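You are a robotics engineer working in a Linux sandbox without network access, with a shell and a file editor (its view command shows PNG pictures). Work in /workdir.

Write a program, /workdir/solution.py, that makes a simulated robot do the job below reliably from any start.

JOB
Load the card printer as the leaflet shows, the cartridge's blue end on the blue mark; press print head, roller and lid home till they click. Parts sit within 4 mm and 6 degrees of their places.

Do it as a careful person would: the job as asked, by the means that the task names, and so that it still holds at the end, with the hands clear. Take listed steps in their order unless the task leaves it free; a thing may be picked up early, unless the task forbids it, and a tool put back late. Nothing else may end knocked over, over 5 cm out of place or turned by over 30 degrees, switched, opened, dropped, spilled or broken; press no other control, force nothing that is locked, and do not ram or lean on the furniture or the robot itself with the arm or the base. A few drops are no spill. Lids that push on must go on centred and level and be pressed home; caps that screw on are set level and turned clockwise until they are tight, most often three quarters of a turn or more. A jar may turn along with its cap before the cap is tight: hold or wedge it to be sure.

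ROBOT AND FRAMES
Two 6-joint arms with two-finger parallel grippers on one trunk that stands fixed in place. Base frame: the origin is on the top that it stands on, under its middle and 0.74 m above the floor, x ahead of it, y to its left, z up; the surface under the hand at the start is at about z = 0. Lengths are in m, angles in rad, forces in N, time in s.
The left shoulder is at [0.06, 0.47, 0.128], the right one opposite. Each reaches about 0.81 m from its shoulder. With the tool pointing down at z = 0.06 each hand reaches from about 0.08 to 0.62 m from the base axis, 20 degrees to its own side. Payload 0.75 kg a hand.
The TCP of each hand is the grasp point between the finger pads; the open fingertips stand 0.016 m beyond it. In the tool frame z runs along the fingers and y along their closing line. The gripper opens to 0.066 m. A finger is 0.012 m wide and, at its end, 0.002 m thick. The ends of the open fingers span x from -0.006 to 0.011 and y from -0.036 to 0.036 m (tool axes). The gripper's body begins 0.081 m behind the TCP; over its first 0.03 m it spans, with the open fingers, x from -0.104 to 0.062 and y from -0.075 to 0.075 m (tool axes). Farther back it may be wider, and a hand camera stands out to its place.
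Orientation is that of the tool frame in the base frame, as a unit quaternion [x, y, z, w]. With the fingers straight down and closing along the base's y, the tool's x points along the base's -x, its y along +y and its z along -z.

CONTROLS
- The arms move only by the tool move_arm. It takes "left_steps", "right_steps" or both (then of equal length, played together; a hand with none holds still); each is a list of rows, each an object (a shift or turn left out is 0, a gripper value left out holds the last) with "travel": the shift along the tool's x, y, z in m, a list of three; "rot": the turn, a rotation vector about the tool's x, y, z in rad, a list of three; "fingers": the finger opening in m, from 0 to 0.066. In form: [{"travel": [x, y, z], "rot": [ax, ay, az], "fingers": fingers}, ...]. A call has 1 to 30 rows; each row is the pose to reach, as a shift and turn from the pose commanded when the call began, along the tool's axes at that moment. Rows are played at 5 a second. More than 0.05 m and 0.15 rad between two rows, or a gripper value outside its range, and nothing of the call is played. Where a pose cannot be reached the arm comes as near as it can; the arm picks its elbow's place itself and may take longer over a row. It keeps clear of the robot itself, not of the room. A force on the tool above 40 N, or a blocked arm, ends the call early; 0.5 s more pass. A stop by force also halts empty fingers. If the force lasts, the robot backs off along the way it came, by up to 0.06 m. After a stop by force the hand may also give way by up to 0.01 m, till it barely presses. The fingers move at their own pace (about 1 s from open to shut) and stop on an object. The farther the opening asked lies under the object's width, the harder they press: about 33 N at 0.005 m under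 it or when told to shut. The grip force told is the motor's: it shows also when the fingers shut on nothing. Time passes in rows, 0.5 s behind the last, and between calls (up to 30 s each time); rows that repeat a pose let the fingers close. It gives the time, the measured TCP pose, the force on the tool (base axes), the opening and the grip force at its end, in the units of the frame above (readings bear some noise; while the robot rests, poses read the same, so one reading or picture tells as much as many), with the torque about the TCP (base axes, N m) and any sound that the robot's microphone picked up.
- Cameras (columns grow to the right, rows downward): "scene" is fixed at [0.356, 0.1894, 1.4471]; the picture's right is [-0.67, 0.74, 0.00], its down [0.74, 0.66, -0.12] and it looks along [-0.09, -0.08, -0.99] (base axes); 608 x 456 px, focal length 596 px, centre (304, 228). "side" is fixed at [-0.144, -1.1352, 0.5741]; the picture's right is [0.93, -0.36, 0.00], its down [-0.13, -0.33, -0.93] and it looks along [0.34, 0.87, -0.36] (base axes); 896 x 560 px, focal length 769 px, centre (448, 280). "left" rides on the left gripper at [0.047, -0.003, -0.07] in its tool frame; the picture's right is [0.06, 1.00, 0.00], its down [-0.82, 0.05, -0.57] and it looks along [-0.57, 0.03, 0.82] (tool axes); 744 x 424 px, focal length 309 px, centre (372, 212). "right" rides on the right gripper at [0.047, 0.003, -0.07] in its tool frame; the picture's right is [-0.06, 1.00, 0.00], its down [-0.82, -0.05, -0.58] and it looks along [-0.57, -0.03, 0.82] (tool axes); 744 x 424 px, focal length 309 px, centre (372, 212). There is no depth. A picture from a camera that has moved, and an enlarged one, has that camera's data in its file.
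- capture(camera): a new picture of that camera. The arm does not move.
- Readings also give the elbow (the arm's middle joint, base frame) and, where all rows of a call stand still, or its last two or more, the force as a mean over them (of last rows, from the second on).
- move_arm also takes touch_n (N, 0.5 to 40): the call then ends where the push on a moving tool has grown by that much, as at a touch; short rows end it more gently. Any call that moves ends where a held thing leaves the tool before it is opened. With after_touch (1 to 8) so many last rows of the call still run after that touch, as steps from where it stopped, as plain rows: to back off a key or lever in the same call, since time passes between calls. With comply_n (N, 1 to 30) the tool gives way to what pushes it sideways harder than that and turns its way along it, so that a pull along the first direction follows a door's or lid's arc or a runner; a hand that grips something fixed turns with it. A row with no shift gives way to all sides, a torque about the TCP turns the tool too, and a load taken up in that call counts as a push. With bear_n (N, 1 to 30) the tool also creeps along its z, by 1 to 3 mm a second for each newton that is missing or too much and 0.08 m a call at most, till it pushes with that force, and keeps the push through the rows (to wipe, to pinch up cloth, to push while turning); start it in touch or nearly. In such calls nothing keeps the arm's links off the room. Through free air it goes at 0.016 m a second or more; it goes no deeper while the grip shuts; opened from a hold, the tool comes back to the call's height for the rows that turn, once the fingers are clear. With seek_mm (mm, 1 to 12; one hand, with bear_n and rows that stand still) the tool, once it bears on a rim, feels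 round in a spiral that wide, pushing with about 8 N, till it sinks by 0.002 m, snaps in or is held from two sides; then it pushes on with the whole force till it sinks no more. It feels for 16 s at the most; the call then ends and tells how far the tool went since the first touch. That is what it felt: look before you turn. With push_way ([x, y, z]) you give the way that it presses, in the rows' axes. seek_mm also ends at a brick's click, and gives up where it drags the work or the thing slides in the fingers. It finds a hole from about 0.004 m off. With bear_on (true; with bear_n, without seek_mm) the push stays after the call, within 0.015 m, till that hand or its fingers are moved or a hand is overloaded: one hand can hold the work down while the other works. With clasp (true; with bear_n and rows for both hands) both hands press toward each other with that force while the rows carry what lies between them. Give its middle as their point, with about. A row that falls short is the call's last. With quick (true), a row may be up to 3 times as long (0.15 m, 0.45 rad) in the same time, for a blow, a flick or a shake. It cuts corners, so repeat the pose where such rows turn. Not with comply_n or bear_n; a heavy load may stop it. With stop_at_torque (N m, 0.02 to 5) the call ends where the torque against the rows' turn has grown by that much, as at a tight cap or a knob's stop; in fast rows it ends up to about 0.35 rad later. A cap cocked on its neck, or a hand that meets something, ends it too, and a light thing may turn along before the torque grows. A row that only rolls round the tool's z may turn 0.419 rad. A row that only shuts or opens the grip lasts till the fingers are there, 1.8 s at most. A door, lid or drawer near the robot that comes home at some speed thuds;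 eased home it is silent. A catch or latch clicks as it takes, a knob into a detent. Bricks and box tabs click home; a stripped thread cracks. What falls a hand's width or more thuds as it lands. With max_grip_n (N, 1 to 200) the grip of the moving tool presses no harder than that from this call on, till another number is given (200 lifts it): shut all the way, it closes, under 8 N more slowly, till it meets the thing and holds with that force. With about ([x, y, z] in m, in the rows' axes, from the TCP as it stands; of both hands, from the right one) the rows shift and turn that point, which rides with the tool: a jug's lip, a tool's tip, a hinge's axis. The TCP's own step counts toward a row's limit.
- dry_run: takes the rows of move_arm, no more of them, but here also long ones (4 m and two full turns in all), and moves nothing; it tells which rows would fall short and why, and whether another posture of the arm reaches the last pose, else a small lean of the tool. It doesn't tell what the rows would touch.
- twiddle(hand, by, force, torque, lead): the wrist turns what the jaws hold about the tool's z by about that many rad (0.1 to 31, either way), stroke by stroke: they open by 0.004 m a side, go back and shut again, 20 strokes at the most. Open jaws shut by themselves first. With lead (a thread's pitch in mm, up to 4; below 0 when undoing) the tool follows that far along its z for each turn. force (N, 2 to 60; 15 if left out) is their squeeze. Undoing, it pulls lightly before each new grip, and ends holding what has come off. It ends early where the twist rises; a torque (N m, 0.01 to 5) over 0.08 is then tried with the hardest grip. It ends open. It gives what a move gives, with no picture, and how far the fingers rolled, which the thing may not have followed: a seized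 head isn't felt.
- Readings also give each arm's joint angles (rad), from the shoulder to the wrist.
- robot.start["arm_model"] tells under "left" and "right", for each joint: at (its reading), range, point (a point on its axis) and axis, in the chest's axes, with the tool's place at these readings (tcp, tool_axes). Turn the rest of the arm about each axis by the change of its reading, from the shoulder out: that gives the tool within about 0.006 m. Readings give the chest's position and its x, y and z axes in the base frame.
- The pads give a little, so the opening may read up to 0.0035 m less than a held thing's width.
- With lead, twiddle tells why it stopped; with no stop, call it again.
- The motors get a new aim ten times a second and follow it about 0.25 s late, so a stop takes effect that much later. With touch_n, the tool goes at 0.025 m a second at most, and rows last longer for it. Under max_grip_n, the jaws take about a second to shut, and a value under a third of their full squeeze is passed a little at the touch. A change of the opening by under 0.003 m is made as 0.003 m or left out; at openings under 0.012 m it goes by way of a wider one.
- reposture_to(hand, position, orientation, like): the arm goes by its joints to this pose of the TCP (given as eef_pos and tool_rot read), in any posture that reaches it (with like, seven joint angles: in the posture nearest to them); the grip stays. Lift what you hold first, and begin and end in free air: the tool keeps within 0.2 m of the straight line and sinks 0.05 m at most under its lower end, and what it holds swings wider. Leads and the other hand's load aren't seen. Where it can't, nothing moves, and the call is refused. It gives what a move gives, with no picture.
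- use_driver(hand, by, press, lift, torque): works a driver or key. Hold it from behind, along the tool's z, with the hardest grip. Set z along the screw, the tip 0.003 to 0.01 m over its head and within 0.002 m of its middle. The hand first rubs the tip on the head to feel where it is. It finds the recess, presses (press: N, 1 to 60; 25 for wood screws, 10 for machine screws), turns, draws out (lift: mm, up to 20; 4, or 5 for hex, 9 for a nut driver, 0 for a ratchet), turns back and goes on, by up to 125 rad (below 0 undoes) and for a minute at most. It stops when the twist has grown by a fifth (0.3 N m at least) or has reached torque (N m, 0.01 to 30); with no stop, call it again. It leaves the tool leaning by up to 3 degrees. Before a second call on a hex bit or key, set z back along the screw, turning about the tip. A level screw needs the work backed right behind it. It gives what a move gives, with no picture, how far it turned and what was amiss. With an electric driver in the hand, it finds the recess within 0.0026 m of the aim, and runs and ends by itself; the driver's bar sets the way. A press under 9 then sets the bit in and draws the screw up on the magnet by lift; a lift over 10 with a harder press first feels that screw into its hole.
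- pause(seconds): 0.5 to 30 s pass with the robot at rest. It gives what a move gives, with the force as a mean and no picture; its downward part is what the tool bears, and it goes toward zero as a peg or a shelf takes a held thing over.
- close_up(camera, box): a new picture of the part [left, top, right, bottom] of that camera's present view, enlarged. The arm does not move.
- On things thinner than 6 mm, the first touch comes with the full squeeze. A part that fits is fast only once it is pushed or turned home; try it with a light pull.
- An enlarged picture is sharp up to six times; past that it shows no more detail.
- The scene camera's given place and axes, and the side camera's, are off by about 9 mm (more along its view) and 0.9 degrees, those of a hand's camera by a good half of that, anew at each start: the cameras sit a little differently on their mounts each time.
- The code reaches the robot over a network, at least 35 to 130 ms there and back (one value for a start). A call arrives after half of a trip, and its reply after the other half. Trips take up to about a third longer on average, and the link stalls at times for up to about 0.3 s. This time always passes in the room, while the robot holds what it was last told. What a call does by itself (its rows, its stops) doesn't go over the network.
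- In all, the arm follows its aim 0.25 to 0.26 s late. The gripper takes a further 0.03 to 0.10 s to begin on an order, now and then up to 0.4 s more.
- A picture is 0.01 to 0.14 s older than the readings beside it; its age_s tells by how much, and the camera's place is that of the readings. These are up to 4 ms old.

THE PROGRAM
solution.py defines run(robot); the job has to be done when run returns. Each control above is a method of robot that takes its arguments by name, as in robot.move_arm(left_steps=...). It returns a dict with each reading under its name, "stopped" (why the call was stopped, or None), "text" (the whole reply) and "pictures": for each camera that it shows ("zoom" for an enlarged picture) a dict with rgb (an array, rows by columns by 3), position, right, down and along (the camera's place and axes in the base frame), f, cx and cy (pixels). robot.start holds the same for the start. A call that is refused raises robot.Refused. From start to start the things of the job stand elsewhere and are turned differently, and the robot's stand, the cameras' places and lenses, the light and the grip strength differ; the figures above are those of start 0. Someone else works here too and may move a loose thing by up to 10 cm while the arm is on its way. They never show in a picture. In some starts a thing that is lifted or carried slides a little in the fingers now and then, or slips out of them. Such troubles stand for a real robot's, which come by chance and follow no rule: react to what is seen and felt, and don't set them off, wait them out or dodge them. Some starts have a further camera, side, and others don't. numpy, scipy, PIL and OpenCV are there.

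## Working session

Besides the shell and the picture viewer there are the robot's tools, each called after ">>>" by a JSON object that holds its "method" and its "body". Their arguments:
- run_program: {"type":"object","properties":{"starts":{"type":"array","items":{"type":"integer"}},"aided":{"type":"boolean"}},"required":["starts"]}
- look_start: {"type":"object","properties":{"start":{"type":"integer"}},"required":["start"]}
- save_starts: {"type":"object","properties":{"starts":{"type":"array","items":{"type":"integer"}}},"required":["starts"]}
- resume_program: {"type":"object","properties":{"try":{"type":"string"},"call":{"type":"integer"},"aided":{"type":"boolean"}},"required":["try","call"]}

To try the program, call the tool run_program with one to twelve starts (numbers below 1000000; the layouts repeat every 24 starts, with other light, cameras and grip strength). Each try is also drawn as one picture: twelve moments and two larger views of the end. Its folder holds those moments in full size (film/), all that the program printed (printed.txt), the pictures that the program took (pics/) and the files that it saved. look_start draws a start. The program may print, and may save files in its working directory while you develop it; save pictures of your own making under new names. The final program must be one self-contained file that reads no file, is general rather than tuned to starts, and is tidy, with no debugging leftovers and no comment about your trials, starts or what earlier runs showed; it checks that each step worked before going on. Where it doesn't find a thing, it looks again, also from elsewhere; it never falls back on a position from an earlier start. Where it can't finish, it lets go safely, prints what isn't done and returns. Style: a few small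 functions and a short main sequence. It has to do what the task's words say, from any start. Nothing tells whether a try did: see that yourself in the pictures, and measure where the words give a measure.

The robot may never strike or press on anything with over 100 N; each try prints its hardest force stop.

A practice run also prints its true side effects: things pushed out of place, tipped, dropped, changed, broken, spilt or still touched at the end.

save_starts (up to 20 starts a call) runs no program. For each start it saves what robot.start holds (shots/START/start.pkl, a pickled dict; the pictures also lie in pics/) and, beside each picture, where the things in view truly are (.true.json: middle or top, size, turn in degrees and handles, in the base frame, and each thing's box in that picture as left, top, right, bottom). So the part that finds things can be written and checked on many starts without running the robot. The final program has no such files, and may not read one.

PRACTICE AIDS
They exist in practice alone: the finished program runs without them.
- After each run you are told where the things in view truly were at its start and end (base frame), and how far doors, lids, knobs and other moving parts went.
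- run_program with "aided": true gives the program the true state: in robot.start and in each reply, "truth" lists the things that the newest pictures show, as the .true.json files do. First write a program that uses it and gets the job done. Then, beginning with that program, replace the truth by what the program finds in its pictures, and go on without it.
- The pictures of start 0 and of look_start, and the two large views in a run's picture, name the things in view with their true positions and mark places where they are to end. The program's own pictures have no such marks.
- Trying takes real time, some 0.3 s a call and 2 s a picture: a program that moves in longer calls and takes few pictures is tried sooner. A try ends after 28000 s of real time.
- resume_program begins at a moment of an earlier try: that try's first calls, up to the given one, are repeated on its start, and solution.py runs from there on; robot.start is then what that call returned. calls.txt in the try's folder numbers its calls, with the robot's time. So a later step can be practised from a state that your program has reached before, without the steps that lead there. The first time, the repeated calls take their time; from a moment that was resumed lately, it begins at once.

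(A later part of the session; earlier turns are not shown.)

```bash
cd /workdir && cat src/a_geometry.py src/b_shapes.py
```

```text
"""Load the card printer: print head, roller, cartridge, lid, hopper, card pack, weight."""
import collections
import contextlib
import copy
import functools
import itertools
import re

import cv2
import numpy as np
from numpy.linalg import inv, norm
from scipy.spatial.transform import Rotation

MM, DEG = 1e-3, np.pi / 180
EYE = np.eye(4)


# ---------------------------------------------------------------- poses and kinematics

def shift(x=0., y=0., z=0.):
    T = np.eye(4)
    T[:3, 3] = x, y, z
    return T


def turn(axis, angle):
    i, j = (axis + 1) % 3, (axis + 2) % 3
    T = np.eye(4)
    T[i, i] = T[j, j] = np.cos(angle)
    T[j, i] = np.sin(angle)
    T[i, j] = -T[j, i]
    return T


def twist(x):
    T = shift(*x[:3])
    T[:3, :3] = Rotation.from_rotvec(x[3:]).as_matrix()
    return T


def untwist(T):
    return np.r_[T[:3, 3], Rotation.from_matrix(T[:3, :3]).as_rotvec()]


def gap(A, B):
    """Shift and turn, in base axes, that take pose A to pose B."""
    return np.r_[B[:3, 3] - A[:3, 3], untwist(B @ inv(A))[3:]]


def moved(T, x):
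    return shift(*T[:3, 3]) @ twist(x) @ shift(*-T[:3, 3]) @ T


def between(A, B, share):
    return moved(A, gap(A, B) * share)


def spreads(mm, degrees):
    """Three shifts and three turns, from one figure for all or one for each."""
    return np.r_[np.ones(3) * mm * MM, np.ones(3) * degrees * DEG]


def near(A, B, mm, degrees):
    return (abs(gap(A, B)) < spreads(mm, degrees)).all()


def adjoint(T):
    R = T[:3, :3]
    return np.block([[R, np.cross(T[:3, 3], R.T).T], [np.zeros((3, 3)), R]])


def apply(T, points):
    return points @ T[:3, :3].T + T[:3, 3]


def unit(v):
    return v / (norm(v, axis=-1, keepdims=True) + 1e-12)


SIDE = {'left': 1, 'right': -1}
DOWN = turn(1, np.pi)
FLANGE = shift(0.1997) @ turn(1, np.pi / 2)
LOWEST = np.array([-1.0, -1.6, 0.6, -1.9, 0.3, -2.9])
HIGHEST = np.array([2.0, 1.12, 2.85, 1.9, 2.1, 2.9])


def links(side, q):
    steps = (shift(0.06, 0.47 * side, 0.128) @ turn(2, -side * q[0]), turn(1, q[1]),
             shift(0.06, 0, 0.3) @ turn(1, q[2] - np.pi / 2), shift(0.2) @ turn(0, -side * q[3]),
             shift(0.1) @ turn(1, q[4]), turn(0, -side * q[5]), FLANGE)
    return list(itertools.accumulate(steps, np.matmul))


def tool_pose(side, q):
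    return links(side, q)[-1]


def jacobian(side, q):
    """How the joints shift and turn the tool, in base axes about the base's origin."""
    frames = links(side, q)
    axes = np.array([F[:3, k] * (1 if k == 1 else -side) for F, k in zip(frames, (2, 1, 1, 0, 1, 0))])
    return np.vstack([np.cross([F[:3, 3] for F in frames[:6]], axes).T, axes.T])


def joint_angles(side, T):
    """The elbow-up posture for each tool pose in T; a stretched arm where it is too far."""
    F = np.moveaxis(T @ inv(FLANGE), (-2, -1), (0, 1))
    x, y, z = F[0, 3] - 0.06, F[1, 3] - 0.47 * side, F[2, 3] - 0.128
    upper, crook = np.hypot(0.06, 0.3), np.arctan2(0.06, 0.3)
    bend = np.arccos(np.clip((x * x + y * y + z * z - upper ** 2 - 0.09) / (0.6 * upper), -1, 1))
    waist, elbow = np.arctan2(y, x), bend + crook
    shoulder = np.arctan2(np.hypot(x, y), z) - np.arctan2(0.3 * np.sin(bend), upper + 0.3 * np.cos(bend)) - crook
    out, across = np.cos(waist) * F[0] + np.sin(waist) * F[1], np.cos(waist) * F[1] - np.sin(waist) * F[0]
    c, s = np.sin(shoulder + elbow), -np.cos(shoulder + elbow)
    along, up = c * out - s * F[2], s * out + c * F[2]
    return np.stack([-side * waist, shoulder, elbow, -side * np.arctan2(across[0], -up[0]),
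                     np.arccos(np.clip(along[0], -1, 1)), -side * np.arctan2(along[1], along[2])], -1)


def corners(x, y, z):
    return MM * np.array(list(itertools.product(x, y, z)), float)


def wedge(*ends):
    """Eight corners of a piece of finger from its two ends: z, x and y of the inner side, x and y of the outer."""
    return MM * np.array([(x, y, z) for z, *sides in ends for xs, y in (sides[:2], sides[2:]) for x in xs])


PAD = shift(3.5 * MM, 0, 13 * MM)
KNUCKLE, ROOT = (-36, (-20, 27), 5, (-12, 19), 24.5), (-52, (-25, 32), 2, (-17, 24), 27)
FINGER = [wedge((15.7, (-1.5, 8.5), 0, (-1.5, 8.5), 2), KNUCKLE), wedge(KNUCKLE, ROOT),
          wedge(ROOT, (-78, (-25, 30), 2, (-17, 22), 27))]
HAND = [corners((-21, 21), (-75, 75), (-106, -78)), corners((20, 63), (-15, 15), (-102, -77)),
        corners((-112, -20), (-28, 28), (-145, -93)), corners((-32, 32), (-38, 38), (-230, -100))]
LIMBS = [(0, corners((-75, 75), (-75, 75), (-128, 25))), (1, corners((-25, 45), (-30, 30), (0, 325))),
         (2, corners((-30, 290), (-35, 35), (-28, 28)))]


def finger_pieces(width):
    return [(piece + [0, width / 2, 0]) * [1, g, 1] for piece in FINGER for g in (-1, 1)]


def arm_pieces(side, q, width):
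    """The whole arm as convex pieces of eight corners."""
    frames = links(side, q)
    return ([apply(frames[-1], piece) for piece in finger_pieces(width) + HAND]
            + [apply(frames[i], piece) for i, piece in LIMBS])
# ---------------------------------------------------------------- what the things look like

# Bounds on log(red / green), log(green / blue) and log(brightness / the table's), after white balance.
COLOURS = {
    'table': ((-0.30, -0.05), (0.03, 0.28), (-0.9, 0.6)),
    'green': ((-3.0, -0.42), (0.18, 3.0), (-3, 3)),
    'yellow': ((-0.08, 0.33), (0.55, 4.0), (-3, 3)),
    'orange': ((0.32, 0.95), (0.38, 4.0), (-3, 3)),
    'red': ((0.45, 3.0), (-0.15, 0.36), (-3, 3)),
    'blue': ((-1.2, -0.2), (-2.0, -0.3), (-3, 3)),
    'slate': ((-0.36, -0.05), (-0.34, -0.08), (-1.5, 0.15)),
    'white': ((-0.05, 0.12), (-0.1, 0.14), (-0.25, 3)),
    'grey': ((-0.09, 0.12), (-0.14, 0.08), (-1.6, 0.5)),
    'dark': ((-0.12, 0.12), (-0.16, 0.10), (-3, -0.3)),
}
ANY, BEHIND = len(COLOURS), len(COLOURS) + 1
TINT = {name: i for i, name in enumerate(COLOURS)} | {None: ANY}


def span(half, middle=0):
    return middle - half, middle + half


class Shape:
    """A thing as coloured boxes, with points every `pitch` along its edges. Sizes are given in mm."""

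    def __init__(self, pitch):
        self.pitch, self.edges = pitch, np.zeros((0, 14))
        self.boxes, self.tints = np.zeros((0, 2, 3)), []

    def edge(self, a, b, faces=(0, 0, 1, 0, 0, 1), radius=0, weight=1):
        a, b = np.array(a, float), np.array(b, float)
        n = max(1, round(norm(b - a) / self.pitch))
        points = a + (0.04 + 0.92 * (np.arange(n)[:, None] + 0.5) / n) * (b - a)
        rest = np.tile(np.r_[unit(b - a), faces, radius * MM, weight], (n, 1))
        self.edges = np.vstack([self.edges, np.hstack([points * MM, rest])])

    def rectangle(self, x, y, z, weight=1):
        corners = [(x[0], y[0], z), (x[1], y[0], z), (x[1], y[1], z), (x[0], y[1], z)]
        for i in range(4):
            self.edge(corners[i - 1], corners[i], weight=weight)

    def box(self, x, y, z, colour=None):
        self.boxes = np.concatenate([self.boxes, np.sort([x, y, z]).T[None] * MM])
        self.tints.append(TINT[colour])

    def block(self, x, y, z, colour=None, radius=0, joined='', weight=1):
        """A box with its edges, but for those of the faces in `joined` (x, y, z: low; X, Y, Z: high)."""
        self.box(x, y, z, colour)
        ends, axes = np.sort([x, y, z]), np.eye(3)
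        for k, a, b in itertools.product(range(3), (0, 1), (0, 1)):
            i, j = (k + 1) % 3, (k + 2) % 3
            if 'xyzXYZ'[i + 3 * a] not in joined and 'xyzXYZ'[j + 3 * b] not in joined:
                p = axes[i] * ends[i, a] + axes[j] * ends[j, b]
                faces = np.r_[axes[i] * (2 * a - 1), axes[j] * (2 * b - 1)]
                self.edge(p + axes[k] * ends[k, 0], p + axes[k] * ends[k, 1], faces, radius, weight)

    def walls(self, y, hx, hy, thick, z, colour):
        for g in (-1, 1):
            self.box((g * hx, g * (hx + thick)), span(hy + thick, y), z, colour)
            self.box(span(hx + thick), (y + g * hy, y + g * (hy + thick)), z, colour)

    def socket(self, y, hx, hy, z, thick, colour):
        """A low frame with a bevel inside; z holds the heights of its foot, bevel and top."""
        self.walls(y, hx, hy, thick, z[:2], colour)
        self.walls(y, hx + thick - 1, hy + thick - 1, 1, z[1:], colour)
        for grow, height, weight in ((0, z[0], 1), (0, z[1], 0.5), (thick, z[0], 1), (thick, z[2], 1)):
            self.rectangle(span(hx + grow), span(hy + grow, y), height, weight)

    def bounds(self):
        return np.array([self.boxes[:, 0].min(0), self.boxes[:, 1].max(0)])

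    def outline(self, eye):
        """Edge points as seen from `eye`: on the rounded edge, on the sharp one, direction, weight."""
        sharp, along, n1, n2 = (self.edges[:, i:i + 3] for i in (0, 3, 6, 9))
        radius, weight = self.edges[:, 12:13], self.edges[:, 13]
        sight = unit(eye - sharp)
        a, b = (n1 * sight).sum(1), (n2 * sight).sum(1)
        out = unit(np.cross(along, sight))
        out = np.where((a * b < 0)[:, None], out * np.sign((out * (n1 + n2)).sum(1))[:, None], unit(n1 + n2))
        crease = np.where(a * b < 0, 1, np.clip(1 - radius[:, 0] / (2 * MM), 0, 1))
        return sharp + radius * (out - n1 - n2), sharp, along, weight * crease * (np.maximum(a, b) > 0)

    def cast(self, eye, points, grow=0.):
        """For rays from `eye`: where each first meets a box (1 is at its point), its colour and its face's axis."""
        slope, ends = 1 / (points - eye + 1e-12), self.boxes + [[-grow], [grow]] - eye
        near, far = -np.inf, np.inf
        for k in range(3):
            a, b = ends[:, 0, k] * slope[:, k:k + 1], ends[:, 1, k] * slope[:, k:k + 1]
            near, far = np.maximum(near, np.minimum(a, b)), np.minimum(far, np.maximum(a, b))
        near = np.where((near < far) & (far > 0), near, np.inf)
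        first, box = near.min(1), near.argmin(1)
        return first, np.where(np.isinf(first), BEHIND, np.array(self.tints)[box]), (ends[box] * slope[:, None]).min(1).argmax(1)


FLOOR, BAY, HEAD_Y, ROLLER_Y, TRAY_Y = 60.6, 65, 85, -3, -110


def printer_shape():
    s = Shape(7)
    s.block(span(75), span(175), (2, 60), 'white', 8, weight=0.3)
    s.block(span(68), span(104, BAY), (60, 98.5), joined='z')
    s.boxes, s.tints = s.boxes[:1], s.tints[:1]
    s.walls(BAY, 58, 94, 10, (60, 98.5), 'white')
    s.walls(BAY, 58, 94, 4.1, (98.5, 105), 'dark')
    s.walls(BAY, 58, 94, 6.1, (98.5, 99), 'dark')
    s.box(span(58), span(94, BAY), (60, FLOOR), 'dark')
    s.box(span(32), span(48, TRAY_Y), (60, 60.3), 'dark')
    for grow, z in ((0, 98.5), (0, 105), (4.1, 105), (6.1, 98.5)):
        s.rectangle(span(58 + grow), span(94 + grow, BAY), z, 0.5)
    for y, colour in ((HEAD_Y - 40, 'blue'), (HEAD_Y + 40, 'orange')):
        s.box(span(20), span(14, y), (60, FLOOR + 0.3), colour)
        s.rectangle(span(20), span(14, y), FLOOR + 0.3, 3)
    s.socket(HEAD_Y, 30.5, 12.5, (FLOOR, 64.5, 67.8), 3.1, 'green')
    s.socket(ROLLER_Y, 33.5, 10.5, (FLOOR, 64.5, 67.8), 3.1, 'yellow')
    s.socket(HEAD_Y, 38.5, 60.5, (FLOOR, 67.7, 72), 3.1, 'dark')
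    s.socket(TRAY_Y, 31.6, 47.6, (60.2, 66, 72), 3.1, 'dark')
    return s


def head_shape():
    s = Shape(2.5)
    s.block(span(12), span(30), (0, 9), None, 0.5)
    s.block(span(6), span(14), (7, 29), 'green', 2, 'z', 2)
    s.rectangle(span(6), span(14), 9.3, 2)
    for y in (-27, -23, -19, 19, 23, 27):
        s.block(span(10), span(0.8, y), (9, 14.2), joined='z', weight=0.3)
    return s


def roller_shape():
    s = Shape(2.5)
    s.block(span(10), span(33), (18.7, 21.8), 'yellow', 0.6)
    s.block(span(6), span(14), (20, 43.8), 'yellow', 2, 'z')
    for g in (-1, 1):
        s.block(span(10), (30 * g, 33 * g), (0, 18.7), 'yellow', 0.6, 'Z')
        s.box(span(5.5 + 1.8 * g), span(30), span(5.5 - 1.8 * g, 9.4))
        for k in (-1, 1):
            s.edge((8 * g, -29, 9.4 + 8 * k), (8 * g, 29, 9.4 + 8 * k), (g, 0, 0, 0, 0, k), 8, 0.4)
    return s


def cartridge_shape():
    s = Shape(4)
    for g, colour in ((-1, 'blue'), (1, 'orange')):
        s.block((35 * g, 38 * g), span(60), (0, 38), None, 0.8, weight=0.6)
        s.block(span(38), (22 * g, 58 * g), (38, 41), colour, 0.8)
    s.block(span(38), span(7), (38, 41), 'grey', 0.8)
    s.block(span(17), span(6), (39, 62), 'grey', 2, 'z')
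    s.box(span(35), span(52), (12, 35))
    return s


def plate_shape(x, y, thick, radius, tab, top, colour, pitch):
    s = Shape(pitch)
    s.block(span(x), span(y), (0, thick), colour, radius)
    if tab:
        s.block(span(6), span(tab), (thick - 2, top), colour, 2, 'z')
    return s


def hopper_shape():
    s = Shape(4)
    s.block(span(31), span(47), (0, 3), 'grey', joined='yY')
    for g, k in itertools.product((-1, 1), (-1, 1)):
        s.block((28 * k, 31 * k), (22 * g, 47 * g), (0, 50), 'grey', joined='yY'[g > 0] + 'Z')
        s.block((30.3 * k, 31 * k), (22 * g, 47 * g), (50, 56), 'grey', joined='Xx'[k > 0] + 'z')
        s.edge((28 * k, 22 * g, 50), (28 * k, 44 * g, 50))
    for g in (-1, 1):
        s.block(span(31), (44 * g, 47 * g), (0, 50), 'grey', joined='Yy'[g > 0] + 'Z')
        s.block(span(31), (46.3 * g, 47 * g), (50, 56), 'grey', joined='Yy'[g > 0] + 'z')
        for z in (3, 50):
            s.edge((-28, 44 * g, z), (28, 44 * g, z))
    return s


def fingers_shape(width):
    s = Shape(2)
    s.box(span(0.1), span(width / MM / 2), (20, 20.2))
    for g in (-1, 1):
        for a, b, weight in (((8.5, 0, 15.7), (-1.4, 0, 15.7), 3), ((-1.4, 0, 15.7), (-17.4, 4.4, -30), 1),
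                             ((8.5, 1.9, 15.7), (16.7, 19.7, -25), 1)):
            s.edge(*(np.add([a, b], [0, width / MM / 2, 0]) * [1, g, 1]), (0, 0, -1, 0, 0, -1), weight=weight)
    return s


def leaflet_shape():
    s = Shape(12)
    s.block(span(150), span(210), (-2, 0), 'white', joined='z')
    return s


SHAPES = {'printer': printer_shape(), 'head': head_shape(), 'roller': roller_shape(), 'cartridge': cartridge_shape(),
          'lid': plate_shape(68, 104, 32, 0.1, 30, 56, 'slate', 6), 'hopper': hopper_shape(),
          'pack': plate_shape(27, 43, 30, 0.4, 0, 0, 'white', 4),
          'weight': plate_shape(26, 42, 10, 1.5, 18, 34, 'red', 4), 'leaflet': leaflet_shape()}


def lying(name, R):
    return shift(z=-min(apply(R, corners(*box.T / MM))[:, 2].min() for box in SHAPES[name].boxes)) @ R


# How a part may rest other than upright: the axis that it is turned about, by how much, and how rare that is.
USUAL, STEADY, SHAKY, LEANING = 0.03, 0.04, 0.06, 0.08
TIPPED = {'head': [(1, 90, 0), (1, 107, USUAL), (0, 90, SHAKY), (0, 133, SHAKY), (0, 180, SHAKY)],
          'roller': [(1, 90, 0), (1, 100, SHAKY), (0, 90, STEADY), (0, 131, SHAKY), (0, 180, SHAKY)],
          'cartridge': [(axis, g * a, rarity) for g in (-1, 1)
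                        for axis, a, rarity in ((1, 90, STEADY), (0, 90, STEADY), (1, 135, SHAKY), (0, 158, SHAKY))],
          'hopper': [(1, 90, STEADY), (0, 90, STEADY), (0, 180, SHAKY)], 'pack': [(1, 90, STEADY), (0, 90, STEADY)],
          'weight': [(1, 130, STEADY), (0, 135, STEADY), (1, 90, SHAKY), (0, 90, SHAKY), (0, 180, SHAKY)]}
RESTS = {name: [(EYE, 0)] + [(lying(name, turn(axis, a * DEG)), rarity) for axis, a, rarity in TIPPED.get(name, [])]
         for name in SHAPES} | {'leaflet': [(shift(z=0.133) @ turn(1, -60 * DEG), 0)]}
KEY_COLOUR = {'printer': [], 'leaflet': [], 'lid': ['slate'], 'cartridge': ['blue', 'orange'], 'weight': ['red'],
              'roller': ['yellow'], 'head': ['green'], 'pack': ['white'], 'hopper': ['grey', 'white']}
KEY_TINTS = {name: [TINT[colour] for colour in colours] for name, colours in KEY_COLOUR.items()}
SMALL = 'head', 'roller'
POLE = plate_shape(48, 48, 80, 0, 0, 0, None, 50)
```

```bash
cd /workdir && cat src/c_vision.py src/d_belief.py src/e_arm.py
```

```text
# ---------------------------------------------------------------- finding things in pictures

def table_colour(rgb, fallback):
    r, g, b = pixels = rgb[::3, ::3].reshape(-1, 3).T.astype(float)
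    green = (g > 1.035 * r) & (g < 1.3 * r) & (g > 1.1 * b) & (g < 1.4 * b) & (g > 70) & (g < 245)
    return np.median(pixels[:, green], axis=1) if green.mean() > 0.06 else fallback


class View:
    """One picture of the named camera, made ready for matching. `free` marks what nothing hides."""

    def __init__(self, camera, rgb, f, centre, up, table, free=None):
        self.camera, self.rgb, self.f, self.centre, self.up, self.table = camera, rgb, f, np.array(centre), up, table
        self.free = np.ones(rgb.shape[:2], np.uint8) if free is None else free
        smooth = cv2.GaussianBlur(rgb.astype(np.float32), (0, 0), 0.7)
        self.tone = np.sqrt(smooth / 255 + 0.02)
        gains = np.array([0.87, 1, 0.89]) * table[1] / table
        glare = (smooth.max(2) > 232) & (smooth.min(2) > np.clip(1.2 * table[2], 195, 235))
        r, g, b = np.log(np.where(glare[..., None], 255, smooth * gains) + 10).transpose(2, 0, 1)
        cues = (r - g, g - b, (r + g + b) / 3 - np.log(0.92 * table[1] + 10))
        self.colours = np.ones((BEHIND + 1,) + g.shape, np.float32)
        for layer, bounds in zip(self.colours, COLOURS.values()):
            for cue, (low, high), soft in zip(cues, bounds, (0.07, 0.07, 0.25)):
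                layer *= np.clip(0.7 + np.minimum(cue - low, high - cue) / soft, 0, 1)
        self.smaller = {}

    def pixels(self, points):
        return self.centre + self.f * points[..., :2] / np.maximum(points[..., 2:], 1e-3)

    def rays(self, uv):
        return np.concatenate([(uv - self.centre) / self.f, np.ones_like(uv[..., :1])], -1)

    def at(self, uv):
        h, w = self.free.shape
        return np.round(uv[..., 1]).astype(int).clip(0, h - 1), np.round(uv[..., 0]).astype(int).clip(0, w - 1)

    def shows(self, uv, hidden_too=False):
        inside = (uv > 2).all(-1) & (uv < np.array(self.free.shape[::-1]) - 3).all(-1)
        return inside & (hidden_too | (self.free[self.at(uv)] > 0))

    def blank(self, points, grow=3):
        """Mark the outline of these points (camera frame) as hidden."""
        ahead, behind = points[points[:, 2] > 0.005], points[points[:, 2] <= 0.005]
        if len(ahead) == 0:
            return
        cuts = [a + (b - a) * (a[2] - 0.005) / (a[2] - b[2]) for a in ahead for b in behind]
        hull = cv2.convexHull(self.pixels(np.array([*ahead, *cuts])).clip(-30000, 30000).astype(np.int32))
        cv2.fillConvexPoly(self.free, hull, 0)
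        cv2.polylines(self.free, [hull], True, 0, 2 * grow)

    def shrunk(self, k):
        """This view at 1/k of its size, with a map of edges for each of eight directions."""
        if k not in self.smaller:
            h, w = np.array(self.free.shape) // k
            rgb, free = (cv2.resize(a[:h * k, :w * k], (w, h), interpolation=cv2.INTER_AREA)
                         for a in (self.rgb, self.free))
            small = View(self.camera, rgb, self.f / k, (self.centre + 0.5) / k - 0.5, self.up, self.table, free)
            gx, gy = cv2.Sobel(small.tone, -1, 1, 0) / 4, cv2.Sobel(small.tone, -1, 0, 1) / 4
            slopes = [norm(gx * np.cos(a) + gy * np.sin(a), axis=2) for a in np.arange(8) * np.pi / 8]
            clear = [(slopes[i] - slopes[i - 4] - 0.01).clip(0).astype(np.float32) for i in range(8)]
            small.edges = [cv2.GaussianBlur(cv2.dilate(g / (g + 0.04), np.ones((3, 3))), (0, 0), 0.8) for g in clear]
            self.smaller[k] = small
        return self.smaller[k]


def seen_edges(shape, view, M, others=(), whole=False):
    """The shape's edge points that show at pose M (camera frame): points, pixels, normals, weights."""
    eye = inv(M)[:3, 3]
    points, sharp, along, weight = shape.outline(eye)
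    ahead = apply(M, points)
    uv = view.pixels(ahead)
    k = np.flatnonzero((weight > 0) & (ahead[:, 2] > 0.02) & (whole | view.shows(uv)))
    k = k[shape.cast(eye, sharp[k], -0.25 * MM)[0] > 1]
    for other, B in others:
        k = k[other.cast(inv(B)[:3, 3], apply(inv(B), ahead[k]), MM)[0] > 1]
    step = unit(view.pixels(apply(M, points[k] + along[k] * MM)) - uv[k])
    return points[k], uv[k], step[:, ::-1] * [-1, 1], weight[k]


def tints_at(shape, view, M, uv, grow=0.):
    """The colours due at these pixels; a steep white face takes on the colour of what is around it."""
    _, tints, axes = shape.cast(inv(M)[:3, 3], apply(inv(M), view.rays(uv)), grow)
    return np.where((tints == TINT['white']) & (abs(view.up @ M[:3, :3])[axes] < 0.4), ANY, tints)


def edge_candidates(shape, view, M, uv, normal, reach):
    """Across each edge point: the offsets (pixels) of the likeliest edges in the picture, and how likely they are."""
    steps = np.arange(-reach - 2, reach + 3)
    line = uv[:, None] + steps[:, None] * normal[:, None]
    beside = normal[:, None, ::-1] * [2, -2]
    tone = sum(cv2.remap(view.tone, (line + k * beside).astype(np.float32), None, cv2.INTER_LINEAR,
                         borderMode=cv2.BORDER_REPLICATE) for k in (-1, 0, 1)) / 3
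    slope = norm(tone[:, 2:] - tone[:, :-2], axis=2)
    before, here, after = slope[:, :-2], slope[:, 1:-1], slope[:, 2:]
    peak = (here >= before) & (here > after)
    offsets = steps[2:-2] + peak * 0.5 * (after - before) / np.maximum(2 * here - before - after, 1e-6)
    a, b = (tints_at(shape, view, M, uv + k * normal)[:, None] for k in (-2, 2))
    rows, columns = view.at(line)
    like_a, like_b = view.colours[a, rows, columns], view.colours[b, rows, columns]
    side_a = np.where((a >= ANY) & (b < ANY), 1 - 0.8 * like_b[:, :-4], like_a[:, :-4])
    side_b = np.where((b >= ANY) & (a < ANY), 1 - 0.8 * like_a[:, 4:], like_b[:, 4:])
    likely = peak * ((here - 0.012) / (here + 0.03)).clip(0) * (0.35 + 0.65 * side_a) * (0.35 + 0.65 * side_b)
    best = np.argsort(-likely, axis=1)[:, :5]
    return np.take_along_axis(offsets, best, 1), np.take_along_axis(likely, best, 1), np.where(a == b, 0.5, 1)[:, 0]


def fit(shape, view, M, prior, doubt, others, reaches):
    """Lay the shape's edges on the picture's, from pose M (camera frame); `doubt` is the covariance of the prior pose.

    Gives the pose, a score and the information that the picture holds on the pose.
    """
    stiff, random = inv(doubt), np.random.default_rng(0)
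    for reach in reaches:
        points, uv, normal, weight = seen_edges(shape, view, M, others)
        if len(points) < 12:
            return M, 0., 0 * stiff
        offsets, likely, worth = edge_candidates(shape, view, M, uv, normal, reach)
        weight = weight * worth
        ahead = apply(M, points)
        push = np.c_[normal, -(normal * ahead[:, :2]).sum(1) / ahead[:, 2]] * view.f / ahead[:, 2:] @ M[:3, :3]
        J, away = np.c_[push, np.cross(points, push)], untwist(inv(prior) @ M)
        weight *= min(1, 60 / weight.sum())
        spread = np.linalg.cholesky(inv(J.T @ J / len(J) * 6 / (0.45 * reach) ** 2 + stiff))
        x = random.normal(size=(40 if reach > 3 else 1, 6)) @ spread.T
        x[0] = 0
        for blur in np.r_[np.geomspace(max(0.25 * reach, 0.8), 0.8, 7), 0.8]:
            match = likely * np.exp(-0.5 * ((offsets - (x @ J.T)[..., None]) / blur) ** 2)
            share = weight[:, None] * match / (match.sum(2, keepdims=True) + 0.15) / blur ** 2
            H = (J.T * share.sum(2)[:, None]) @ J + stiff
            x = np.linalg.solve(H, ((share * offsets).sum(2) @ J - stiff @ away)[..., None])[..., 0]
        best = np.argmax(0.5 * np.log(match.sum(2) + 0.15) @ weight - 0.5 * ((x + away) @ stiff * (x + away)).sum(1))
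        M = M @ twist(x[best])
    return M, match[best].max(1) @ weight / weight.sum(), H[best] - stiff


def apparent_size(shape, view, M):
    return min(norm(np.diff(shape.bounds(), axis=0)) * view.f / norm(apply(M, shape.bounds().mean(0))), 500)


def slide(shape, view, M, radius, others=(), behind='table'):
    """Slide the shape's picture at pose M by up to `radius` (m at its distance): the best score and pixel shift."""
    k = max(1, int(apparent_size(shape, view, M) / 70))
    small = view.shrunk(k)
    r = int(min(radius * small.f / max(apply(M, shape.bounds().mean(0))[2], 0.05), 60)) + 1
    _, uv, normal, weight = seen_edges(shape, small, M, others, True)
    near = np.flatnonzero((uv > -r).all(1) & (uv < np.array(small.free.shape[::-1]) + r).all(1))
    uv, normal, weight = (a[near[::1 + len(near) // 300]] for a in (uv, normal, weight))
    if len(uv) < 12:
        return -1., np.zeros(2)
    spots = np.vstack([uv + s * normal for s in (-2.5, 2.5)] + [uv[::2] + s * normal[::2] for s in (-7, 7)])
    tints = tints_at(shape, small, M, spots)
    tints[tints == BEHIND] = TINT[behind]
    bins = np.round(np.arctan2(normal[:, 1], normal[:, 0]) / np.pi * 8).astype(int) % 8
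    layers = [(small.edges[b], uv[bins == b], weight[bins == b] / weight.sum(), 0.3) for b in set(bins)]
    groups = set(tints) - {ANY}
    layers += [(small.colours[t], spots[tints == t], np.full((tints == t).sum(), 1 / (tints == t).sum() / len(groups)),
                0.5 if t == TINT[behind] else 0.25) for t in groups]
    low = np.floor(spots.min(0)).astype(int) - r - 1
    extent = tuple(int(v) for v in np.ceil(spots.max(0)).astype(int) + r + 2 - low)
    window = np.float32([[1, 0, -low[0]], [0, 1, -low[1]]])
    free = cv2.warpAffine(small.free, window, extent) > 0
    total = 0
    for layer, where, share, unseen in layers:
        layer = np.where(free, cv2.warpAffine(layer, window, extent), np.float32(unseen))
        for (u, v), s in zip(np.round(where).astype(int) - low - r, share.astype(np.float32)):
            total = total + s * layer[v:v + 2 * r + 1, u:u + 2 * r + 1]
    v, u = np.unravel_index(total.argmax(), total.shape)
    return total[v, u] / 2, k * np.array([u - r, v - r], float)


def nudged(shape, view, M, doubt, by):
    """The likeliest pose whose picture lies `by` pixels from that of pose M."""
    middle = shape.bounds().mean(0)
    goal = view.pixels(apply(M, middle)) + by
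    for _ in range(2):
        here = view.pixels(apply(M, middle))
        J = np.array([view.pixels(apply(M @ twist(x), middle)) - here for x in np.eye(6) * 1e-5]).T * 1e5
        M = M @ twist(doubt @ J.T @ np.linalg.solve(J @ doubt @ J.T + np.eye(2), goal - here))
    return M


def guesses_around(shape, M, doubt):
    """Poses near M, so spread that one of them looks like the true one but for a shift across the picture."""
    middle, steps = shift(*shape.bounds().mean(0)), np.zeros((4, 6))
    doubt, ahead = adjoint(inv(middle)) @ doubt @ adjoint(inv(middle)).T, (M @ middle)[:3, 3]
    steps[0, :3], steps[1:, 3:] = ahead @ M[:3, :3] / (0.08 * ahead @ ahead), np.eye(3) / (6 * DEG)
    variances, axes = np.linalg.eigh(steps @ doubt @ steps.T)
    grid = itertools.product(*(np.arange(-n, n + 1) for n in (1.5 * np.sqrt(variances)).astype(int)))
    return [M @ middle @ twist(doubt @ steps.T @ axes @ (k / variances)) @ inv(middle)
            for k in grid if np.square(k) @ (1 / variances) < 2.3]


def overlap(shape, view, M, tints):
    """A function that tells how well the shape at a pose near M explains where the view has these colours."""
    outline = view.pixels(apply(M, shape.edges[:, :3])).clip(0, view.free.shape[::-1])
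    step = apparent_size(shape, view, M) / 90
    uv = np.mgrid[tuple(slice(a - 40, b + 40, step) for a, b in zip(outline.min(0), outline.max(0)))].T
    uv = (uv + np.random.default_rng(0).uniform(0, step, uv.shape)).reshape(-1, 2)
    uv = uv[view.shows(uv)]
    seen = view.colours[tints].max(0)[view.at(uv)]

    def share(M):
        due = np.isin(tints_at(shape, view, M, uv, -0.4 * MM), tints)
        return seen @ due / (np.maximum(seen, due).sum() + 20)
    return share


def search(shape, view, guesses, doubt, others=(), behind='table', bonus=lambda M: 0):
    """The best match near any of the guessed poses (camera frame): its score, pose and information."""
    lever = adjoint(shift(*-shape.bounds().mean(0)))[:3]
    radius = 2 * np.sqrt(np.linalg.eigvalsh(lever @ doubt @ lever.T)[-1])
    slid = [(*slide(shape, view, M, radius, others, behind), M) for M in guesses]
    found = []
    for _, by, M in sorted(slid, key=lambda item: -item[0] - bonus(item[2]))[:3 + len(slid) // 40]:
        reach = int(np.clip(apparent_size(shape, view, M) / 18, 4, 14))
        M, edges, information = fit(shape, view, nudged(shape, view, M, doubt, by), M, doubt, others, (reach, reach, 4, 3))
        found.append((0.5 * edges + 0.5 * slide(shape, view, M, 0, others, behind)[0], M, information))
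    return max(found, key=lambda item: item[0] + bonus(item[1]))
# ---------------------------------------------------------------- where everything is

class Belief:
    """A Kalman filter over a tree of frames: the things, the cameras, and the errors of the arms' readings."""

    SLACK, BLUR = spreads(0.7, 0.15), spreads(0.4, 0.2)

    def __init__(self):
        self.parent, self.local, self.slot, self.readings, self.offsets = {}, {}, {}, {}, {}
        self.P = np.zeros((0, 0))

    def put(self, name, parent, local, sigma):
        """Set a frame anew in its parent; `sigma` holds its doubt in the parent's axes."""
        if name not in self.slot:
            self.slot[name], self.P = slice(len(self.P), len(self.P) + 6), np.pad(self.P, (0, 6))
        k, axes = self.slot[name], np.kron(np.eye(2), local[:3, :3])
        self.parent[name], self.local[name] = parent, local
        self.P[k], self.P[:, k] = 0, 0
        self.P[k, k] = axes.T @ np.diag(np.square(sigma)) @ axes

    def loosen(self, name, sigma, pivot=EYE):
        """Allow for a frame having moved by about `sigma`, in the axes of a pivot that is given in its own."""
        self.P[self.slot[name], self.slot[name]] += adjoint(pivot) * np.square(sigma) @ adjoint(pivot).T

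    def add_arm(self, hand, q, camera):
        self.put(hand + ' base', None, EYE, spreads((5, 4, 2), 0.2))
        self.put(hand + ' joints', None, EYE, [0.018, 0.008, 0.01, 0.045, 0.025, 0.035])
        self.put(hand, hand + ' base', EYE, self.SLACK)
        self.put(hand + ' camera', hand, inv(tool_pose(SIDE[hand], q)) @ camera, np.zeros(6))
        self.loosen(hand + ' camera', spreads((3.5, 3.5, 7), 0.5))
        self.readings[hand], self.offsets[hand] = q, np.zeros(6)

    def read(self, hand, q):
        """Take new joint readings; what was known of the hand's slack fades with the way gone."""
        kept, k = np.exp(-norm(q - self.readings[hand]) / 0.6), self.slot[hand]
        self.readings[hand], self.local[hand] = q, twist(kept * untwist(self.local[hand]))
        self.P[k] *= kept
        self.P[:, k] *= kept
        self.P[k, k] += np.diag((1 - kept ** 2) * self.SLACK ** 2)

    def locate(self, name):
        """A frame's pose in the base frame, and how the errors shift and turn it there."""
        if name is None:
            return EYE, np.zeros((6, len(self.P)))
        T, G = self.locate(self.parent[name])
        if name in SIDE:
            q = self.readings[name] + self.offsets[name]
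            G[:, self.slot[name + ' joints']] = adjoint(T) @ jacobian(SIDE[name], q)
            T = T @ tool_pose(SIDE[name], q)
        T = T @ self.local[name]
        G[:, self.slot[name]] = adjoint(T)
        return T, G

    def pose(self, name):
        return self.locate(name)[0]

    def relate(self, name, frame):
        """A frame's pose in another, and how the errors move it there, in its own axes."""
        (T, G), (C, F) = self.locate(name), self.locate(frame)
        return inv(C) @ T, adjoint(inv(T)) @ (G - F)

    def expect(self, name, frame):
        M, J = self.relate(name, frame)
        return M, J @ self.P @ J.T

    def learn(self, name, camera, M, information, blur=1, limit=30):
        """Take in a pose that a camera saw, unless it is too unlikely."""
        expected, J = self.relate(name, camera)
        news = untwist(inv(expected) @ M)
        blur = np.diag((blur * self.BLUR) ** 2 + (0.05 * np.repeat([norm(news[:3]), norm(news[3:])], 3)) ** 2)
        W = information @ inv(np.eye(6) + (blur + J @ self.P @ J.T) @ information)
        self.surprise = news @ W @ news
        if self.surprise > limit:
            return False
        gain = self.P @ J.T @ W
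        self.P = self.P - gain @ J @ self.P
        self.P, change = (self.P + self.P.T) / 2, gain @ news
        for frame, k in self.slot.items():
            self.local[frame] = self.local[frame] @ twist(change[k])
        for hand in SIDE:
            self.offsets[hand] = self.offsets[hand] + change[self.slot[hand + ' joints']]
        return True

    def posture(self, hand, T):
        """The joint readings at which the tool is truly at T."""
        T = inv(self.local[hand + ' base']) @ T @ inv(self.local[hand])
        return joint_angles(SIDE[hand], T) - self.offsets[hand]

    def tool(self, hand, q):
        return self.local[hand + ' base'] @ tool_pose(SIDE[hand], q + self.offsets[hand]) @ self.local[hand]
# ---------------------------------------------------------------- moving a soft arm

class Trouble(Exception):
    """A step did not work, and can be tried again; `blame` is how much that speaks against the grasp."""

    def __init__(self, what, blame=1.):
        super().__init__(what)
        self.blame = blame


class Hopeless(Exception):
    """The job cannot go on."""


YIELD = 1 / np.array([72, 255, 235, 65, 72, 12])
FRICTION = MM * np.array([4.5, 11, 7, 2, 1.5, 5.5])
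OPEN, SLIP = 0.066, 0.15


def read_posture(reply, hand):
    T = shift(*reply[hand + '_eef_pos'])
    T[:3, :3] = Rotation.from_quat(reply[hand + '_tool_rot']).as_matrix()
    return joint_angles(SIDE[hand], T)


def strides(side, a, b, step):
    """Postures from a (left out) to b, at most `step` apart in the tool's place and three times that in rad."""
    for n in itertools.count(1):
        postures = np.linspace(a, b, n + 1)
        poses = [tool_pose(side, q) for q in postures]
        if max(norm(untwist(inv(A) @ B) / [1, 1, 1, 3, 3, 3]) for A, B in zip(poses, poses[1:])) < step:
            return list(postures[1:])


class Arm:
    """Commands joint postures ahead of sag and friction, and learns what its commands still miss by."""

    def __init__(self, robot, belief, hand):
        self.robot, self.belief, self.hand, self.side = robot, belief, hand, SIDE[hand]
        self.q = self.goal = read_posture(robot.start, hand)
        self.width, self.clicked, self.grasp, self.hold = robot.start[hand + '_width'], False, None, None
        self.way, self.doubt = np.zeros(6), 9.
        self.aim = self.order(self.q, 0)

    def order(self, q, push):
        """The command that holds posture q while the pads push down with `push` newtons."""
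        tool, J = tool_pose(self.side, q), jacobian(self.side, q)
        loads = ((apply(tool, np.array([-0.01, 0, -0.16])), 9.5), ((tool @ PAD)[:3, 3], -push))
        torque = sum(J.T @ np.r_[0, 0, up, np.cross(point, [0, 0, up])] for point, up in loads)
        return q + FRICTION * self.way + YIELD * torque

    def follow(self, postures, push=0., free=True, **options):
        """Go through the postures; `free` says that nothing is touched at the end."""
        orders, start = [self.aim], self.q
        for q, force in zip(postures, np.ones(len(postures)) * push):
            self.way = np.where(abs(q - self.goal) > 0.5 * MM, np.sign(q - self.goal), self.way)
            self.goal = q
            orders += strides(self.side, orders[-1], self.order(q, force), 0.032)
        for i in range(1, len(orders), 26):
            if self.play(orders[i:i + 26], **options):
                self.goal, self.way, self.doubt = self.q, np.zeros(6), 9.
                self.aim = self.order(self.q, 0)
                why = self.reply['stopped']
                raise Trouble(f'the {self.hand} arm was stopped: {why}', SLIP if 'left the tool' in why else 1)
        self.doubt += 0.5 + 2 * norm(self.q - start)
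        if free:
            self.doubt /= 1 + self.doubt
            self.aim = self.aim + self.doubt * (self.order(self.q, 0) - self.aim)

    def play(self, orders, fingers=None, **options):
        back = inv(tool_pose(self.side, self.aim))
        steps = [untwist(back @ tool_pose(self.side, q)) for q in orders]
        rows = [{'travel': list(x[:3]), 'rot': list(x[3:])} | ({} if fingers is None else {'fingers': fingers})
                for x in steps]
        self.reply = self.robot.move_arm(**{self.hand + '_steps': rows}, **options)
        self.aim, self.q = orders[-1], read_posture(self.reply, self.hand)
        self.width = self.reply[self.hand + '_width']
        self.clicked |= bool(re.search('heard:.*(snap|click)', self.reply['text']))
        self.belief.read(self.hand, self.q)
        return self.reply['stopped']

    def grip(self, opening, **options):
        before = np.inf
        while abs(self.width - opening) > 1.5 * MM and abs(self.width - before) > 0.3 * MM:
            before = self.width
            self.play([self.aim] * 3, fingers=opening, **options)

    def line(self, T, step=0.015, **options):
        """Take the tool straight to T."""
        A = self.belief.tool(self.hand, self.goal)
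        n = 1 + int(norm(gap(A, T) / [1, 1, 1, 3, 3, 3]) / step)
        self.follow([self.belief.posture(self.hand, between(A, T, min(i / n, 1))) for i in range(1, n + 2)], **options)

    def settle(self, T, tolerance, start, tries=6):
        """Come from `start` to T with all joints on the move, again and again till the tool rests close enough."""
        way = unit(gap(start, T)[:3])
        for _ in range(tries):
            goal = self.belief.posture(self.hand, T)
            back = self.belief.posture(self.hand, start) - goal
            run_up = np.where(back < 0, -1, 1) * (0.012 - abs(back)).clip(0)
            self.follow([goal + a * back + b * run_up for a, b in ((1, 1), (1, 1), (0.8, 0.5), (0.6, 0), (0.3, 0), (0, 0), (0, 0))])
            miss = gap(self.belief.tool(self.hand, self.q), T)[:3]
            if norm(miss * [1, 1, 0.5]) < tolerance or miss @ way > 5 * MM:
                break

    def holds(self, thickness):
        return abs(self.width + 0.8 * MM - thickness) < min(3 * MM, 0.45 * thickness)
```

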